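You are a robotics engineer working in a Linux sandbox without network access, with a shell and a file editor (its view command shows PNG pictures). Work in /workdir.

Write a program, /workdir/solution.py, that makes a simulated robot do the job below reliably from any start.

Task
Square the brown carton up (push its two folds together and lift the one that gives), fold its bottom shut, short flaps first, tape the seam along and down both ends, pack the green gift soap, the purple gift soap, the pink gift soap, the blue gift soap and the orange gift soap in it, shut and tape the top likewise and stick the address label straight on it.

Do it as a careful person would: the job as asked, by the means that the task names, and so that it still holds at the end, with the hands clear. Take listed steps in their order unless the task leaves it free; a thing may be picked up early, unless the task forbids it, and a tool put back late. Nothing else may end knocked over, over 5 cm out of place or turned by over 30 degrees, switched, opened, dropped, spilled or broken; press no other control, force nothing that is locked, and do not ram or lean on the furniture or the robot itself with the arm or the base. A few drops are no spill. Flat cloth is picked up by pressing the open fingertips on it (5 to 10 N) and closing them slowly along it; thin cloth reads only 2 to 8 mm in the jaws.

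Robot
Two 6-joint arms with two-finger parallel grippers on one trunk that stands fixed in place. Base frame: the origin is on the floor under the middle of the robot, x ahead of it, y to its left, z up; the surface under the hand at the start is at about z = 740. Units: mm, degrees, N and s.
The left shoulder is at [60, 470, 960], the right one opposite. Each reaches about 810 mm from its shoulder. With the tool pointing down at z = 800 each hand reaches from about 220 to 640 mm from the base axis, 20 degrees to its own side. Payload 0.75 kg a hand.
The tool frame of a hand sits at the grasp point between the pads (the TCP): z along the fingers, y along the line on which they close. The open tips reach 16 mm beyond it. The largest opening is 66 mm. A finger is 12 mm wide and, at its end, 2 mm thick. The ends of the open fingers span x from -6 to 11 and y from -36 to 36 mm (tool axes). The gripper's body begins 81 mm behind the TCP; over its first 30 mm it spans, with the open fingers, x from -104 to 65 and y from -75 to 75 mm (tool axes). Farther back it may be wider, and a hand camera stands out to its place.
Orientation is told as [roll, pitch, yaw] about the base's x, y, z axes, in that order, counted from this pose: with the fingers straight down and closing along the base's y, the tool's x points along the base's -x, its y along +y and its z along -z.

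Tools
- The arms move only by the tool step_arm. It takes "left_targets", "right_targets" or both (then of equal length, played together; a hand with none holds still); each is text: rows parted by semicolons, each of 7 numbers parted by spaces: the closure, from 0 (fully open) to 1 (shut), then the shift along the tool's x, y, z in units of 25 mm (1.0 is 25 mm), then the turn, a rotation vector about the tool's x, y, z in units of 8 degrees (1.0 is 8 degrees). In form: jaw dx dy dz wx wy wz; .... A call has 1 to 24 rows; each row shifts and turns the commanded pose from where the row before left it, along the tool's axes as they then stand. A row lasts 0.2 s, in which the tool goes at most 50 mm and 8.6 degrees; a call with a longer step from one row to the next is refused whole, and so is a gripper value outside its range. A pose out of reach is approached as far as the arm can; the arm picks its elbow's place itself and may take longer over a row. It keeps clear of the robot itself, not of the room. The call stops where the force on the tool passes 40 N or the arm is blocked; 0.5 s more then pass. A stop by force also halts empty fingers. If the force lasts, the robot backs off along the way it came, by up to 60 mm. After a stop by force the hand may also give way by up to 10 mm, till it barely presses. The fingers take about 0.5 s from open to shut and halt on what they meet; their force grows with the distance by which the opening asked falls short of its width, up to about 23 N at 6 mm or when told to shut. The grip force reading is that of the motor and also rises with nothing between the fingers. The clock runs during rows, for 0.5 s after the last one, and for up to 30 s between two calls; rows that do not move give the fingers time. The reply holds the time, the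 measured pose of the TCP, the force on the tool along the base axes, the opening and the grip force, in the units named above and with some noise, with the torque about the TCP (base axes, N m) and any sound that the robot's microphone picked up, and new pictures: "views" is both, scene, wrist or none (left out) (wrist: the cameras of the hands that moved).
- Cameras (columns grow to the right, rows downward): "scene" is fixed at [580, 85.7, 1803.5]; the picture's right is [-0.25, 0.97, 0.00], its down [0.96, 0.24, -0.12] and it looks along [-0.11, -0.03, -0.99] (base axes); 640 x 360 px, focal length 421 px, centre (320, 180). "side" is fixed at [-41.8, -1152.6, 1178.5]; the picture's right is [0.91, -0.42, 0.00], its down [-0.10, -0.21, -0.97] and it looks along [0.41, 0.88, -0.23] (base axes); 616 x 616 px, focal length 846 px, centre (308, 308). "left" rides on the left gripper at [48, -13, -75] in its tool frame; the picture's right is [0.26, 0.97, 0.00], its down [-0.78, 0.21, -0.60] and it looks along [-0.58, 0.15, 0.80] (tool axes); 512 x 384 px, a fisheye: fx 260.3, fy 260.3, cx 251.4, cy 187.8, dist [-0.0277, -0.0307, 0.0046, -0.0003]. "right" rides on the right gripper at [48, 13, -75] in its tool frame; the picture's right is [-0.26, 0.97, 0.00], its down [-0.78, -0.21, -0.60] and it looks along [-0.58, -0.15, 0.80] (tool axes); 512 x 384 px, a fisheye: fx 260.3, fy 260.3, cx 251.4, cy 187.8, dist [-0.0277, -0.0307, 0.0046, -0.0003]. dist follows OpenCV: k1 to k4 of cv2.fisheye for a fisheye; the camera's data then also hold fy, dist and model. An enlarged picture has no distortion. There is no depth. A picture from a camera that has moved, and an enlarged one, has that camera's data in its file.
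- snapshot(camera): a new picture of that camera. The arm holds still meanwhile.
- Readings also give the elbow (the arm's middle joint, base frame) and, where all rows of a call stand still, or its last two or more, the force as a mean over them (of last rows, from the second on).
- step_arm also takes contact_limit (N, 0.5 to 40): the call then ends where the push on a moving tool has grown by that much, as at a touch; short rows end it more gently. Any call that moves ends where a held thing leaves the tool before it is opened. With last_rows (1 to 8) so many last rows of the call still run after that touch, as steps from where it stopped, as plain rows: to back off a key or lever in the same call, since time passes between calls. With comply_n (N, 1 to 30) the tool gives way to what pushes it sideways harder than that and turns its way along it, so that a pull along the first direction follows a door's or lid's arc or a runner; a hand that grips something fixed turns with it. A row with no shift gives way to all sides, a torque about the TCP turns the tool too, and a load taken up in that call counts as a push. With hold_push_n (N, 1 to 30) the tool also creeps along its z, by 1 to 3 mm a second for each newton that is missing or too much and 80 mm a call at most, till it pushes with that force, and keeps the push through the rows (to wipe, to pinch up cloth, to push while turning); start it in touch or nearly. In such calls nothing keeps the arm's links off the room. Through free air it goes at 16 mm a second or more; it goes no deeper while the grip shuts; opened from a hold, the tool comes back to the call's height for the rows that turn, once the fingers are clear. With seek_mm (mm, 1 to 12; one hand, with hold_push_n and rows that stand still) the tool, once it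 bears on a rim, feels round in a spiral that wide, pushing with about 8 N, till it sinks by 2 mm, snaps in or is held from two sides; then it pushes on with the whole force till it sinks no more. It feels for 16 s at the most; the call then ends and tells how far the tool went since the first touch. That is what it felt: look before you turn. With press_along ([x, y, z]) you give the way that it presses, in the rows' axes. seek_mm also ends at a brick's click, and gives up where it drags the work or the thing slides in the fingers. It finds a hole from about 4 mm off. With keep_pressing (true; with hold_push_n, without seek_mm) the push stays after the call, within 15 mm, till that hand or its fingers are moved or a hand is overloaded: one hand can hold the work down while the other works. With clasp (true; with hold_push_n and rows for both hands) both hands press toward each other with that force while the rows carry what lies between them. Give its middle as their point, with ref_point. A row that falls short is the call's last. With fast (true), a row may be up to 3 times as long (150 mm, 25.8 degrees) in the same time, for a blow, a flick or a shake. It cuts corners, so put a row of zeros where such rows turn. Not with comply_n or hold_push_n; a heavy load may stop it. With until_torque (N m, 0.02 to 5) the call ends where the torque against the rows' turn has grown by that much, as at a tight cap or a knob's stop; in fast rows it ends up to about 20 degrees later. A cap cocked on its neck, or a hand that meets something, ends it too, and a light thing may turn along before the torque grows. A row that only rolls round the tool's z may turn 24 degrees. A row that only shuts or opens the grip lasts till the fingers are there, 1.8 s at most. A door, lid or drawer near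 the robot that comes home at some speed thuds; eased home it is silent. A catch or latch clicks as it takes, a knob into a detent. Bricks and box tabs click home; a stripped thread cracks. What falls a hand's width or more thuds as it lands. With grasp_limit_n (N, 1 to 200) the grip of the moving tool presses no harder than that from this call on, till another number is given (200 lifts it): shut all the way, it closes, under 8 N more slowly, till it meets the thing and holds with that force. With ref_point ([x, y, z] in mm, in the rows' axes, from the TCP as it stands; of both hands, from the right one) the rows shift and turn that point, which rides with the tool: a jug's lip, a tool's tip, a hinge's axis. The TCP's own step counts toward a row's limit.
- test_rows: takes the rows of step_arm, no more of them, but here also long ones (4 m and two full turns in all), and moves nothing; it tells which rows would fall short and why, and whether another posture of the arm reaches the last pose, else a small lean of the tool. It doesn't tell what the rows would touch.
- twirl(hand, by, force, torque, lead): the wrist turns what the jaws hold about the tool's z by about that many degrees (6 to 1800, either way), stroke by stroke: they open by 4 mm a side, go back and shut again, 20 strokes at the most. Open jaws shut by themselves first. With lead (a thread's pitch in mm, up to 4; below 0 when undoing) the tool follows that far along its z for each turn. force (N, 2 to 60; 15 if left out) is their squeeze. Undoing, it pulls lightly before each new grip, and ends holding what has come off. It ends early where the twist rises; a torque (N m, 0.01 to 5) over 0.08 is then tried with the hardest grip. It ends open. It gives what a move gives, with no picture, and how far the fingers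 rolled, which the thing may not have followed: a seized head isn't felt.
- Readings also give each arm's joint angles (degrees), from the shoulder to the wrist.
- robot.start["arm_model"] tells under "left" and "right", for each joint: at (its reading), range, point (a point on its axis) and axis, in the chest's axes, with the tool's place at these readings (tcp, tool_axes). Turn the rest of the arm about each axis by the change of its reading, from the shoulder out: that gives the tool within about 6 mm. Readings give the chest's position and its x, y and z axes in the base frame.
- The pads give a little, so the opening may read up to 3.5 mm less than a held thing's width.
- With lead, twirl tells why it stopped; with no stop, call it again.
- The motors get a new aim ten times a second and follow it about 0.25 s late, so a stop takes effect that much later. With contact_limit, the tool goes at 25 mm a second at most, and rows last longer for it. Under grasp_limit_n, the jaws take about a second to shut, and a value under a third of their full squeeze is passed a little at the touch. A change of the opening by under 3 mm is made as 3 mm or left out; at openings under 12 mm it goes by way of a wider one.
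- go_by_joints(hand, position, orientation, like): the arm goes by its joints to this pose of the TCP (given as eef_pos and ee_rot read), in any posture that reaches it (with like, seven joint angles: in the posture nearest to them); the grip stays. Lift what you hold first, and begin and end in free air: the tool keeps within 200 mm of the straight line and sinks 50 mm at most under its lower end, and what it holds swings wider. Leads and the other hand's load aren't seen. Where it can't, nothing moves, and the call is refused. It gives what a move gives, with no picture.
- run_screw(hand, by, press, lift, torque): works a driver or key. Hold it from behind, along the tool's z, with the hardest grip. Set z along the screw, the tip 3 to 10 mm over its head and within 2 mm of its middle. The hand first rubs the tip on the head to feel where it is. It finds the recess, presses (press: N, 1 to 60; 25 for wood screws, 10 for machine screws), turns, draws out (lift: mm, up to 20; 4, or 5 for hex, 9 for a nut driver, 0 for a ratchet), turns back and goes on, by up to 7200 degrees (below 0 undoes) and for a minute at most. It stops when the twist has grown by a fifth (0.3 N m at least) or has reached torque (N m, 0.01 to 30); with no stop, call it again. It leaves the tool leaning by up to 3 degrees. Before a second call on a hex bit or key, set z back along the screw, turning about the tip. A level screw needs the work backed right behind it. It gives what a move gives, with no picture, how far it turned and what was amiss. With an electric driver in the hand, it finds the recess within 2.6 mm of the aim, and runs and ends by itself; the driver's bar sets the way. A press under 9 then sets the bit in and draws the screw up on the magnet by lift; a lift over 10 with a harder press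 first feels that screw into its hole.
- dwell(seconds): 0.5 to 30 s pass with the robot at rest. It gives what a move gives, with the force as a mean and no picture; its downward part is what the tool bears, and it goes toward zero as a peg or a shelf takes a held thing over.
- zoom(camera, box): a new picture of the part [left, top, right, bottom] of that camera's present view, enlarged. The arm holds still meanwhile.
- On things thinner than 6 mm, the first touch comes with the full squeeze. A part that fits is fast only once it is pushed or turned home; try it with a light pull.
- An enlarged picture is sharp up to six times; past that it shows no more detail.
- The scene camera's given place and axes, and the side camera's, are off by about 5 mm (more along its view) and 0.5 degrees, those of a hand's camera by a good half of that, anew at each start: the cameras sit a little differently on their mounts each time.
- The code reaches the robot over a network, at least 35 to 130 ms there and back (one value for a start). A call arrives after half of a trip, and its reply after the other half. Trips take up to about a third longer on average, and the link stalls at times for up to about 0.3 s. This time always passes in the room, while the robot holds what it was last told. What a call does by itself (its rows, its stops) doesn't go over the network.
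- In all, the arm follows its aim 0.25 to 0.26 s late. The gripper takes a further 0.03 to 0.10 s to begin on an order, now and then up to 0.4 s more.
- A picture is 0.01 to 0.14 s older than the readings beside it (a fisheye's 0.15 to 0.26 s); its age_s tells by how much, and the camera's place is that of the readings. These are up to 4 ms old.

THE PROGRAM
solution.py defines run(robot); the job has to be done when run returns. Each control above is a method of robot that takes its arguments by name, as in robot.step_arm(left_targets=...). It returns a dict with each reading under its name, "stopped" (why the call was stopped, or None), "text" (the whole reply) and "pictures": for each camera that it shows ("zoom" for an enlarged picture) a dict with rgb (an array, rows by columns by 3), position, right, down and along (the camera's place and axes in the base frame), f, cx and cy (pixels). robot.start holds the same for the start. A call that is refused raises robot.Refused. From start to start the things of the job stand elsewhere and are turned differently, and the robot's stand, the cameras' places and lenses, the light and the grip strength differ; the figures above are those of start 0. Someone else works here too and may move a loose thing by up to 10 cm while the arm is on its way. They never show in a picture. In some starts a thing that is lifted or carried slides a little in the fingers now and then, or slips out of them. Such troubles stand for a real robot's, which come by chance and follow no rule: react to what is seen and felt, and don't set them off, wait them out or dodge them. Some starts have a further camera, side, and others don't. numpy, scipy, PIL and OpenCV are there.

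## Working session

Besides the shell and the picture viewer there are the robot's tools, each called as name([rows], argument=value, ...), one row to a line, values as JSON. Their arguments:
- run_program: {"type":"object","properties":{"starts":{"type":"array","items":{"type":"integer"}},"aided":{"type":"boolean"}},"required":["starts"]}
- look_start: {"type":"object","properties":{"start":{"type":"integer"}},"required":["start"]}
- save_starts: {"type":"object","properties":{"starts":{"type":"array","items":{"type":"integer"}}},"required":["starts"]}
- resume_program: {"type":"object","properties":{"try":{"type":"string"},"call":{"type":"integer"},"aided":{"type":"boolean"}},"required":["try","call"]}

Start 0 reads:
time_s: 0.0
left_eef_pos: [340.5, 241.7, 1010.2]
left_ee_rot: [0.6, 0.7, -0.1]
left_force: [-0.8, 1.0, 1.1]
left_wrist_torque: [0.03, -0.06, -0.02]
left_finger_gap: 66.1
left_finger_force: 0.0
left_joint angles: [39.1, 1.7, 0.0, 97.5, 0.0, 81.7, 39.0]
left_elbow: [113.1, 427.0, 1257.9]
right_eef_pos: [351.6, -14.7, 957.2]
right_ee_rot: [-0.9, 0.5, 0.3]
right_force: [0.7, 0.8, -0.7]
right_wrist_torque: [-0.04, -0.01, 0.0]
right_finger_gap: 66.1
right_finger_force: 0.0
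right_joint angles: [57.4, 41.9, 0.0, 45.6, 0.0, 93.6, 57.1]
right_elbow: [192.0, -263.9, 1143.9]
chest position: [0.1, 0.1, 960.1]
chest axes: [[1.0, 0.0004, 0.0], [-0.0004, 1.0, 0.0], [0.0, 0.0, 1.0]]
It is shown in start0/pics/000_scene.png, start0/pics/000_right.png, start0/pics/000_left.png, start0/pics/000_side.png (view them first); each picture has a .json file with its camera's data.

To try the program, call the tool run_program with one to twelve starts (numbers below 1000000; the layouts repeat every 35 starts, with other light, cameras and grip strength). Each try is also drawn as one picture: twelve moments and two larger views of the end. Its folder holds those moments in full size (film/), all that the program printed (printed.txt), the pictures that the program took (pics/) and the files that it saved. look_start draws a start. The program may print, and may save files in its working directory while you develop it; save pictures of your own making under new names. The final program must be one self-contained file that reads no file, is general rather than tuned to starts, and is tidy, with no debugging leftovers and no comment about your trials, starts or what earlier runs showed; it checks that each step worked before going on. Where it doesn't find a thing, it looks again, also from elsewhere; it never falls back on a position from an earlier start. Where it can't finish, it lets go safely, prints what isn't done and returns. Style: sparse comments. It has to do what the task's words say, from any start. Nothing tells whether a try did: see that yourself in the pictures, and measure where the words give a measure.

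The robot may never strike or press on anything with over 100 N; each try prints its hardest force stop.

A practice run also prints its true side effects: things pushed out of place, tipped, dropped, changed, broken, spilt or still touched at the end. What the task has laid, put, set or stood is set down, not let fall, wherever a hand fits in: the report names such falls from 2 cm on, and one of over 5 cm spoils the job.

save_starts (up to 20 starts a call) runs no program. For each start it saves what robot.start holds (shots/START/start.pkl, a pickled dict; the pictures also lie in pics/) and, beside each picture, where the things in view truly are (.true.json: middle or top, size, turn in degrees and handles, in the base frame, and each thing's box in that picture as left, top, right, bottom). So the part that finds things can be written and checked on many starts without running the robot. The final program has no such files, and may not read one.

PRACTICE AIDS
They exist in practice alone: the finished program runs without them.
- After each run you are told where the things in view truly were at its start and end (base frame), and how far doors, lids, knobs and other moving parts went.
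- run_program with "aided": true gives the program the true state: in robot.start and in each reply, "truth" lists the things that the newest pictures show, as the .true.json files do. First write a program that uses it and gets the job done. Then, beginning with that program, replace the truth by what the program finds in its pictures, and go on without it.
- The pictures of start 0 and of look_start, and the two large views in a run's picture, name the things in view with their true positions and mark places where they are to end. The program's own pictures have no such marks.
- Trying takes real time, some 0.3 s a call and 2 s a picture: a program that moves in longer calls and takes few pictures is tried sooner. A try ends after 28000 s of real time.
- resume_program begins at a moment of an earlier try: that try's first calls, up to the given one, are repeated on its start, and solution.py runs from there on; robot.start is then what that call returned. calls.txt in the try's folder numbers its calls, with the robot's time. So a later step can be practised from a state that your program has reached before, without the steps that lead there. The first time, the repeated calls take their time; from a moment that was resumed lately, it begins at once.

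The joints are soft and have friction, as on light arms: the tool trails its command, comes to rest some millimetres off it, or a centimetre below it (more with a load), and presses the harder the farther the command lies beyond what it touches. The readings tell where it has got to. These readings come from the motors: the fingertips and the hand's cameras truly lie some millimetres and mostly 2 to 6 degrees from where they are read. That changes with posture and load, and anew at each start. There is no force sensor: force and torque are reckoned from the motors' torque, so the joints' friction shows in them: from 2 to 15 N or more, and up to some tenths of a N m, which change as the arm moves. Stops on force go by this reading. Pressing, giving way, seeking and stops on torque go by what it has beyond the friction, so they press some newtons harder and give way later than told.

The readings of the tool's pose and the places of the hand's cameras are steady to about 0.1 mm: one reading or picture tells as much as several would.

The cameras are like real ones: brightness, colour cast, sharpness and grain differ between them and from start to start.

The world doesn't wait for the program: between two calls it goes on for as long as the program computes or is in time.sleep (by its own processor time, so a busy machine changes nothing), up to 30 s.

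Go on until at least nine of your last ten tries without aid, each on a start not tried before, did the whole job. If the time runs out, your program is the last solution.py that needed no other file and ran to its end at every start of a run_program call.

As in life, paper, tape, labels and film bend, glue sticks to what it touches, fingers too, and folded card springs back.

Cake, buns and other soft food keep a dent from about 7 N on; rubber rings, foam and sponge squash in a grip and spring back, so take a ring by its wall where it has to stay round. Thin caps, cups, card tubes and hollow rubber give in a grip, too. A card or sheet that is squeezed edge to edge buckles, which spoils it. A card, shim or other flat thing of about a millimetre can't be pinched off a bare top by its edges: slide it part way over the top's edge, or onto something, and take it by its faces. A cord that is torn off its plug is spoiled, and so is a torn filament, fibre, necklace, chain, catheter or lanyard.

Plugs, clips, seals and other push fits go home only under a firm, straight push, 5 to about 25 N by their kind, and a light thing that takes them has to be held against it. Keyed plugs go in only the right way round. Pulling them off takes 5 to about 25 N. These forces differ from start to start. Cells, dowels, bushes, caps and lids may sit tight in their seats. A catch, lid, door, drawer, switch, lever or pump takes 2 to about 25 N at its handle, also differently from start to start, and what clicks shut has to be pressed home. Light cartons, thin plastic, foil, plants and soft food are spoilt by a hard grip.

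```bash
cd /workdir; ls -laR . | head -60; nproc; free -g; python3 -c "import numpy, scipy, cv2, PIL; print(numpy.__version__, scipy.__version__, cv2.__version__, PIL.__version__)"; python3 --version
```

```text
.:
total 16
drwxr-xr-x  4 agent agent 4096 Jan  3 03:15 .
drwxr-xr-x 22 root  root  4096 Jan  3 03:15 ..
drwxr-xr-x  2 agent agent 4096 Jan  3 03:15 pics
drwxr-xr-x  3 agent agent 4096 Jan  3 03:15 start0

./pics:
total 8
drwxr-xr-x 2 agent agent 4096 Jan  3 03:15 .
drwxr-xr-x 4 agent agent 4096 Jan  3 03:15 ..

./start0:
total 12
drwxr-xr-x 3 agent agent 4096 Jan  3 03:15 .
drwxr-xr-x 4 agent agent 4096 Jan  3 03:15 ..
drwxr-xr-x 2 agent agent 4096 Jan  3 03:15 pics

./start0/pics:
total 1560
drwxr-xr-x 2 agent agent   4096 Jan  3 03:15 .
drwxr-xr-x 3 agent agent   4096 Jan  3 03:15 ..
-rw-r--r-- 1 agent agent    271 Jan  1  1970 000_left.json
-rw-r--r-- 1 agent agent 282038 Jan  1  1970 000_left.png
-rw-r--r-- 1 agent agent    275 Jan  1  1970 000_right.json
-rw-r--r-- 1 agent agent 266944 Jan  1  1970 000_right.png
-rw-r--r-- 1 agent agent    193 Jan  1  1970 000_scene.json
-rw-r--r-- 1 agent agent 338293 Jan  1  1970 000_scene.png
-rw-r--r-- 1 agent agent    198 Jan  1  1970 000_side.json
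-rw-r--r-- 1 agent agent 677502 Jan  1  1970 000_side.png
2
               total        used        free      shared  buff/cache   available
Mem:               3           0           3           0           0           3
Swap:              0           0           0
2.3.5 1.16.1 4.12.0 12.3.0
Python 3.13.15
```

View /workdir/start0/pics/000_scene.png

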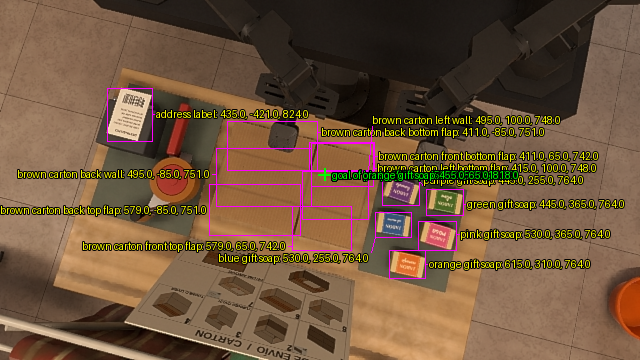

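View /workdir/start0/pics/000_side.png

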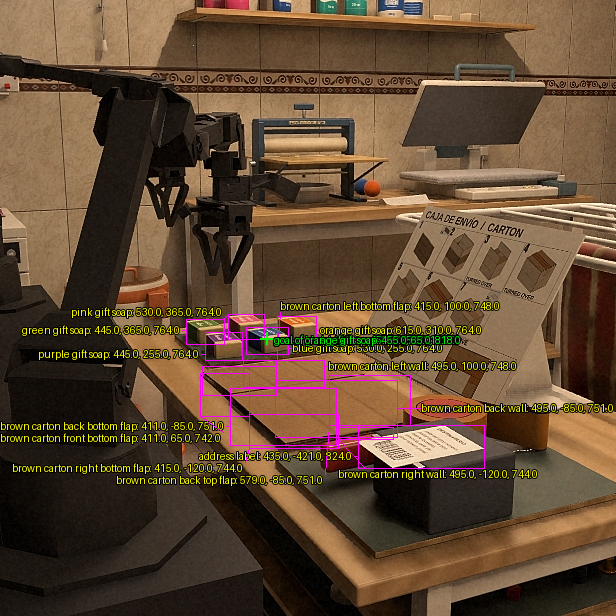

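View /workdir/start0/pics/000_left.png

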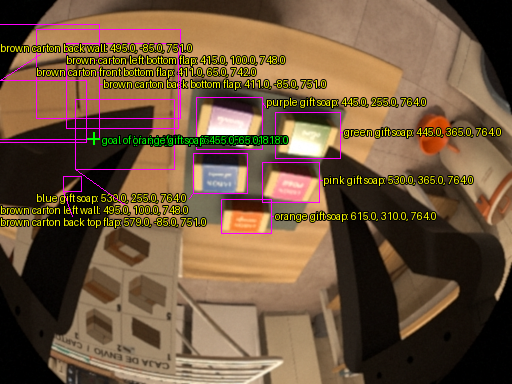

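View /workdir/start0/pics/000_right.png

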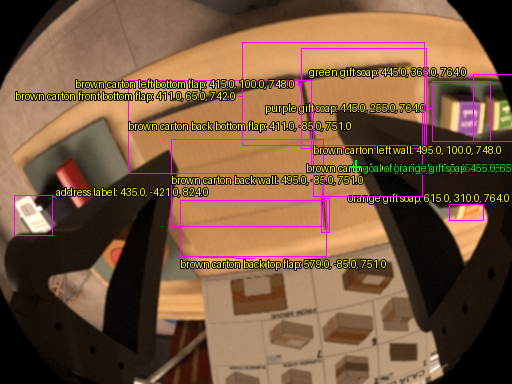

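save_starts(starts=[0,1,2,3,4,5,6,7,8,9,10,11,12,13,14,15,16,17,18,19])

```text
shots/0: start.pkl, pics/000_scene.true.json, pics/000_right.true.json, pics/000_left.true.json, pics/000_side.true.json
shots/1: start.pkl, pics/000_scene.true.json, pics/000_right.true.json, pics/000_left.true.json, pics/000_side.true.json
shots/2: start.pkl, pics/000_scene.true.json, pics/000_right.true.json, pics/000_left.true.json, pics/000_side.true.json
shots/3: start.pkl, pics/000_scene.true.json, pics/000_right.true.json, pics/000_left.true.json, pics/000_side.true.json
shots/4: start.pkl, pics/000_scene.true.json, pics/000_right.true.json, pics/000_left.true.json, pics/000_side.true.json
shots/5: start.pkl, pics/000_scene.true.json, pics/000_right.true.json, pics/000_left.true.json, pics/000_side.true.json
shots/6: start.pkl, pics/000_scene.true.json, pics/000_right.true.json, pics/000_left.true.json, pics/000_side.true.json
shots/7: start.pkl, pics/000_scene.true.json, pics/000_right.true.json, pics/000_left.true.json, pics/000_side.true.json
shots/8: start.pkl, pics/000_scene.true.json, pics/000_right.true.json, pics/000_left.true.json, pics/000_side.true.json
shots/9: start.pkl, pics/000_scene.true.json, pics/000_right.true.json, pics/000_left.true.json, pics/000_side.true.json
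shots/10: start.pkl, pics/000_scene.true.json, pics/000_right.true.json, pics/000_left.true.json, pics/000_side.true.json
shots/11: start.pkl, pics/000_scene.true.json, pics/000_right.true.json, pics/000_left.true.json, pics/000_side.true.json
shots/12: start.pkl, pics/000_scene.true.json, pics/000_right.true.json, pics/000_left.true.json, pics/000_side.true.json
shots/13: start.pkl, pics/000_scene.true.json, pics/000_right.true.json, pics/000_left.true.json, pics/000_side.true.json
shots/14: start.pkl, pics/000_scene.true.json, pics/000_right.true.json, pics/000_left.true.json, pics/000_side.true.json
shots/15: start.pkl, pics/000_scene.true.json, pics/000_right.true.json, pics/000_left.true.json, pics/000_side.true.json
shots/16: start.pkl, pics/000_scene.true.json, pics/000_right.true.json, pics/000_left.true.json, pics/000_side.true.json
shots/17: start.pkl, pics/000_scene.true.json, pics/000_right.true.json, pics/000_left.true.json, pics/000_side.true.json
shots/18: start.pkl, pics/000_scene.true.json, pics/000_right.true.json, pics/000_left.true.json, pics/000_side.true.json
shots/19: start.pkl, pics/000_scene.true.json, pics/000_right.true.json, pics/000_left.true.json, pics/000_side.true.json
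```

```bash
cd /workdir; cat start0/pics/*.json; echo; ls -R shots | head -40
```

```text
{"position": [292.5, 229.6, 1086.5], "right": [-0.2559, 0.9666, 0.0119], "down": [0.7829, 0.2, 0.5892], "along": [0.5672, 0.1602, -0.8079], "f": 260.3, "cx": 251.4, "cy": 187.8, "fy": 260.3, "dist": [-0.0277, -0.0307, 0.0046, -0.0003], "model": "fisheye", "age_s": 0.227}{"position": [303.6, -2.2, 1031.7], "right": [0.2495, 0.9682, -0.0184], "down": [0.7827, -0.1904, 0.5925], "along": [0.5701, -0.1623, -0.8054], "f": 260.3, "cx": 251.4, "cy": 187.8, "fy": 260.3, "dist": [-0.0277, -0.0307, 0.0046, -0.0003], "model": "fisheye", "age_s": 0.177}{"position": [580.0, 85.7, 1803.5], "right": [-0.2467, 0.9691, 0.0], "down": [0.9626, 0.245, -0.1156], "along": [-0.112, -0.0285, -0.9933], "f": 421.4, "cx": 320.0, "cy": 180.0, "age_s": 0.046}{"position": [-41.8, -1152.6, 1178.5], "right": [0.9057, -0.4238, 0.0], "down": [-0.0974, -0.2082, -0.9732], "along": [0.4125, 0.8815, -0.2299], "f": 846.2, "cx": 308.0, "cy": 308.0, "age_s": 0.083}
shots:
0
1
10
11
12
13
14
15
16
17
18
19
2
3
4
5
6
7
8
9

shots/0:
pics
start.pkl

shots/0/pics:
000_left.json
000_left.png
000_left.true.json
000_right.json
000_right.png
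000_right.true.json
000_scene.json
000_scene.png
000_scene.true.json
000_side.json
000_side.png
000_side.true.json
```

```bash
cd /workdir; cat shots/0/pics/000_scene.true.json; echo; python3 -c "
import pickle
d=pickle.load(open('shots/0/start.pkl','rb'))
for k,v in d.items():
    if k=='pictures':
        for c,p in v.items(): print(c,{kk:(vv if kk!='rgb' else vv.shape) for kk,vv in p.items()})
    else: print(k, v)
"
```

```text
{"time_s": 0.0, "things": [{"name": "green gift soap", "centre": [445.0, 365.0, 764.0], "size": [78.0, 50.0, 30.0], "yaw": -87.0, "tilt": 0, "foot_top_z": [749.0, 779.0], "box": [426, 189, 463, 215]}, {"name": "brown carton inside", "top": [455.0, 65.0, 818.0], "size": [208.0, 138.0], "yaw": -90.0}, {"name": "purple gift soap", "centre": [445.0, 255.0, 764.0], "size": [78.0, 50.0, 30.0], "yaw": -94.0, "tilt": 0, "foot_top_z": [749.0, 779.0], "box": [382, 176, 419, 205]}, {"name": "pink gift soap", "centre": [530.0, 365.0, 764.0], "size": [78.0, 50.0, 30.0], "yaw": -92.0, "tilt": 0, "foot_top_z": [749.0, 779.0], "box": [418, 221, 456, 250]}, {"name": "blue gift soap", "centre": [530.0, 255.0, 764.0], "size": [78.0, 50.0, 30.0], "yaw": -85.0, "tilt": 0, "foot_top_z": [749.0, 779.0], "box": [375, 212, 411, 237]}, {"name": "orange gift soap", "centre": [615.0, 310.0, 764.0], "size": [78.0, 50.0, 30.0], "yaw": -88.0, "tilt": 0, "foot_top_z": [749.0, 779.0], "box": [389, 250, 425, 278]}, {"name": "address label", "centre": [435.0, -421.0, 824.0], "size": [76.0, 114.0, 0.0], "yaw": -90.0, "tilt": 0, "foot_top_z": [823.0, 825.0], "box": [107, 88, 152, 141]}, {"name": "brown carton back bottom flap", "centre": [411.0, -85.0, 751.0], "handles": [[381.0, -120.0, 751.0]], "moves": "turns", "axis": [0.0, -1.0, 0.0], "pivot": [449.0, -85.0, 751.0], "now":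 0.0, "shut_open": [90.0, 0.0], "box": [227, 121, 317, 170]}, {"name": "brown carton front bottom flap", "centre": [411.0, 65.0, 742.0], "handles": [[381.0, 101.0, 742.0]], "moves": "turns", "axis": [0.0, 1.0, 0.0], "pivot": [449.0, 65.0, 742.0], "now": 0.0, "shut_open": [90.0, 0.0], "box": [309, 142, 374, 170]}, {"name": "brown carton right bottom flap", "centre": [415.0, -120.0, 744.0], "handles": [[385.0, -96.0, 744.0]], "moves": "turns", "axis": [0.0, 1.0, -0.03], "pivot": [453.0, -120.0, 744.0], "now": -0.0, "shut_open": [90.0, 0.0]}, {"name": "brown carton left bottom flap", "centre": [415.0, 100.0, 748.0], "handles": [[385.0, 76.0, 749.0]], "moves": "turns", "axis": [0.0, -1.0, 0.03], "pivot": [453.0, 100.0, 748.0], "now": 0.0, "shut_open": [90.0, 0.0], "box": [311, 143, 373, 186]}, {"name": "brown carton back wall", "centre": [495.0, -85.0, 751.0], "moves": "turns", "axis": [-1.0, 0.0, 0.0], "pivot": [495.0, -195.0, 749.0], "now": 178.0, "shut_open": [90.0, 0.0], "box": [216, 148, 311, 206]}, {"name": "brown carton right wall", "centre": [495.0, -120.0, 744.0], "moves": "turns", "axis": [-1.0, 0.0, 0.0], "pivot": [495.0, -45.0, 743.0], "now": 2.0, "shut_open": [90.0, 0.0]}, {"name": "brown carton left wall", "centre": [495.0, 100.0, 748.0], "moves": "turns", "axis": [-1.0, 0.0, 0.0], "pivot": [495.0, 25.0, 749.0], "now": 2.0, "shut_open": [90.0, 0.0], "box": [302, 171, 368, 219]}, {"name": "brown carton back top flap", "centre": [579.0, -85.0, 751.0], "handles": [[609.0, -85.0, 751.0]], "moves": "turns", "axis": [0.0, 1.0, 0.0], "pivot": [541.0, -85.0, 751.0], "now": 0.0, "shut_open": [90.0, 0.0], "box": [209, 184, 300, 235]}, {"name": "brown carton front top flap", "centre": [579.0, 65.0, 742.0], "handles": [[609.0, 65.0, 742.0]], "moves": "turns", "axis": [0.0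, -1.0, 0.0], "pivot": [541.0, 65.0, 742.0], "now": 0.0, "shut_open": [90.0, 0.0], "box": [292, 206, 351, 250]}]}
stopped None
text time_s: 0.0
left_eef_pos: [340.5, 241.7, 1010.2]
left_ee_rot: [0.6, 0.7, -0.1]
left_force: [-0.8, 1.0, 1.1]
left_wrist_torque: [0.03, -0.06, -0.02]
left_finger_gap: 66.1
left_finger_force: 0.0
left_joint angles: [39.1, 1.7, 0.0, 97.5, 0.0, 81.7, 39.0]
left_elbow: [113.1, 427.0, 1257.9]
right_eef_pos: [351.6, -14.7, 957.2]
right_ee_rot: [-0.9, 0.5, 0.3]
right_force: [0.7, 0.8, -0.7]
right_wrist_torque: [-0.04, -0.01, 0.0]
right_finger_gap: 66.1
right_finger_force: 0.0
right_joint angles: [57.4, 41.9, 0.0, 45.6, 0.0, 93.6, 57.1]
right_elbow: [192.0, -263.9, 1143.9]
chest position: [0.1, 0.1, 960.1]
chest axes: [[1.0, 0.0004, 0.0], [-0.0004, 1.0, 0.0], [0.0, 0.0, 1.0]]
time_s 0.0
left_eef_pos [340.5, 241.7, 1010.2]
left_ee_rot [0.6, 0.7, -0.1]
left_force [-0.8, 1.0, 1.1]
left_wrist_torque [0.03, -0.06, -0.02]
left_finger_gap 66.1
left_finger_force 0.0
left_joint angles [39.1, 1.7, 0.0, 97.5, 0.0, 81.7, 39.0]
left_elbow [113.1, 427.0, 1257.9]
right_eef_pos [351.6, -14.7, 957.2]
right_ee_rot [-0.9, 0.5, 0.3]
right_force [0.7, 0.8, -0.7]
right_wrist_torque [-0.04, -0.01, 0.0]
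right_finger_gap 66.1
right_finger_force 0.0
right_joint angles [57.4, 41.9, 0.0, 45.6, 0.0, 93.6, 57.1]
right_elbow [192.0, -263.9, 1143.9]
chest position [0.1, 0.1, 960.1]
chest axes [[1.0, 0.0004, 0.0], [-0.0004, 1.0, 0.0], [0.0, 0.0, 1.0]]
scene {'position': array([ 580. ,   85.7, 1803.5]), 'right': array([-0.2467,  0.9691,  0.    ]), 'down': array([ 0.9626,  0.245 , -0.1156]), 'along': array([-0.112 , -0.0285, -0.9933]), 'f': 421.4, 'cx': 320.0, 'cy': 180.0, 'age_s': 0.046, 'rgb': (360, 640, 3)}
right {'position': array([ 303.6,   -2.2, 1031.7]), 'right': array([ 0.2495,  0.9682, -0.0184]), 'down': array([ 0.7827, -0.1904,  0.5925]), 'along': array([ 0.5701, -0.1623, -0.8054]), 'f': 260.3, 'cx': 251.4, 'cy': 187.8, 'fy': 260.3, 'dist': array([-0.0277, -0.0307,  0.0046, -0.0003]), 'model': 'fisheye', 'age_s': 0.177, 'rgb': (384, 512, 3)}
left {'position': array([ 292.5,  229.6, 1086.5]), 'right': array([-0.2559,  0.9666,  0.0119]), 'down': array([0.7829, 0.2   , 0.5892]), 'along': array([ 0.5672,  0.1602, -0.8079]), 'f': 260.3, 'cx': 251.4, 'cy': 187.8, 'fy': 260.3, 'dist': array([-0.0277, -0.0307,  0.0046, -0.0003]), 'model': 'fisheye', 'age_s': 0.227, 'rgb': (384, 512, 3)}
side {'position': array([  -41.8, -1152.6,  1178.5]), 'right': array([ 0.9057, -0.4238,  0.    ]), 'down': array([-0.0974, -0.2082, -0.9732]), 'along': array([ 0.4125,  0.8815, -0.2299]), 'f': 846.2, 'cx': 308.0, 'cy': 308.0, 'age_s': 0.083, 'rgb': (616, 616, 3)}
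arm_model {'left': {'at': [39.14, 1.75, 0.0, 97.49, 0.0, 81.69, 38.96], 'range': [[-175.0, 175.0], [-104.0, 70.0], [0.0, 0.0], [2.0, 178.0], [-175.0, 175.0], [-105.0, 126.0], [-175.0, 175.0]], 'point': [[60.0, 470.0, -48.0], [60.0, 470.0, 0.0], [60.0, 470.0, 0.0], [113.3, 426.6, 298.0], [266.4, 302.0, 265.9], [342.9, 239.7, 249.9], [341.6, 240.8, 145.2]], 'axis': [[0.0, 0.0, -1.0], [0.6312, 0.7756, 0.0], [0.0, 0.0, 0.0], [0.6312, 0.7756, 0.0], [-0.7655, 0.623, 0.1605], [0.6312, 0.7756, 0.0001], [0.0125, -0.0103, 0.9999]], 'slides': [False, False, False, False, False, False, False], 'tcp': [340.5, 241.8, 50.2], 'tool_axes': [[-0.9999, 0.0024, 0.0118], [0.0025, 0.9999, 0.0103], [-0.0117, 0.0103, -0.9999]]}, 'right': {'at': [57.36, 41.87, 0.0, 45.61, 0.01, 93.59, 57.07], 'range': [[-175.0, 175.0], [-104.0, 70.0], [0.0, 0.0], [2.0, 178.0], [-175.0, 175.0], [-105.0, 126.0], [-175.0, 175.0]], 'point': [[60.0, -470.0, -48.1], [60.0, -470.0, 0.0], [60.0, -470.0, 0.0], [191.9, -264.1, 183.7], [299.7, -95.8, 192.5], [353.6, -11.7, 196.9], [352.5, -13.3, 92.1]], 'axis': [[0.0, 0.0, 1.0], [-0.842, 0.5394, 0.0], [0.0, 0.0, 0.0], [-0.842, 0.5394, 0.0], [0.5389, 0.8412, 0.044], [-0.842, 0.5394, 0.0001], [-0.0101, -0.0156, -0.9998]], 'slides': [False, False, False, False, False, False, False], 'tcp': [351.6, -14.8, -2.8], 'tool_axes': [[-0.9999, -0.0042, 0.0094], [-0.0044, 0.9999, -0.0156], [-0.0093, -0.0156, -0.9998]]}}
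```

save_starts(starts=[20,21,22,23,24,25,26,27,28,29,30,31,32,33,34])

```text
shots/20: start.pkl, pics/000_scene.true.json, pics/000_right.true.json, pics/000_left.true.json, pics/000_side.true.json
shots/21: start.pkl, pics/000_scene.true.json, pics/000_right.true.json, pics/000_left.true.json, pics/000_side.true.json
shots/22: start.pkl, pics/000_scene.true.json, pics/000_right.true.json, pics/000_left.true.json, pics/000_side.true.json
shots/23: start.pkl, pics/000_scene.true.json, pics/000_right.true.json, pics/000_left.true.json, pics/000_side.true.json
shots/24: start.pkl, pics/000_scene.true.json, pics/000_right.true.json, pics/000_left.true.json, pics/000_side.true.json
shots/25: start.pkl, pics/000_scene.true.json, pics/000_right.true.json, pics/000_left.true.json, pics/000_side.true.json
shots/26: start.pkl, pics/000_scene.true.json, pics/000_right.true.json, pics/000_left.true.json, pics/000_side.true.json
shots/27: start.pkl, pics/000_scene.true.json, pics/000_right.true.json, pics/000_left.true.json, pics/000_side.true.json
shots/28: start.pkl, pics/000_scene.true.json, pics/000_right.true.json, pics/000_left.true.json, pics/000_side.true.json
shots/29: start.pkl, pics/000_scene.true.json, pics/000_right.true.json, pics/000_left.true.json, pics/000_side.true.json
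shots/30: start.pkl, pics/000_scene.true.json, pics/000_right.true.json, pics/000_left.true.json, pics/000_side.true.json
shots/31: start.pkl, pics/000_scene.true.json, pics/000_right.true.json, pics/000_left.true.json, pics/000_side.true.json
shots/32: start.pkl, pics/000_scene.true.json, pics/000_right.true.json, pics/000_left.true.json, pics/000_side.true.json
shots/33: start.pkl, pics/000_scene.true.json, pics/000_right.true.json, pics/000_left.true.json, pics/000_side.true.json
shots/34: start.pkl, pics/000_scene.true.json, pics/000_right.true.json, pics/000_left.true.json, pics/000_side.true.json
```

```bash
cd /workdir; mkdir -p v; cat > mont.py <<'E'
import sys
from PIL import Image, ImageDraw
def mont(files,out,cols=3,scale=1.0,labels=None):
    ims=[Image.open(f).convert('RGB') if isinstance(f,str) else f for f in files]
    w=max(i.width for i in ims);h=max(i.height for i in ims)
    w=int(w*scale);h=int(h*scale)
    rows=(len(ims)+cols-1)//cols
    M=Image.new('RGB',(w*cols,h*rows))
    for k,i in enumerate(ims):
        i=i.resize((int(i.width*scale),int(i.height*scale)),Image.LANCZOS)
        d=ImageDraw.Draw(i); d.text((3,3),labels[k] if labels else (files[k][-40:] if isinstance(files[k],str) else str(k)),fill=(255,255,0))
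        M.paste(i,((k%cols)*w,(k//cols)*h))
    M.save(out)
if __name__=='__main__':
    mont(sys.argv[4:],sys.argv[1],int(sys.argv[2]),float(sys.argv[3]))
E
python3 mont.py v/a.png 3 1 $(for i in 0 1 2 3 4 5 6 7 8 9 10 11; do echo shots/$i/pics/000_scene.png; done)
python3 mont.py v/b.png 3 1 $(for i in 0 1 2 3 4 5; do echo shots/$i/pics/000_side.png; done)
for i in $(seq 0 34); do ls shots/$i/pics | grep -c side; done | tr '\n' ' '
```

```text
3 3 3 3 3 3 3 3 3 3 3 3 3 3 3 3 3 3 3 3 3 3 3 3 3 3 3 3 3 3 3 3 3 3 3 
```

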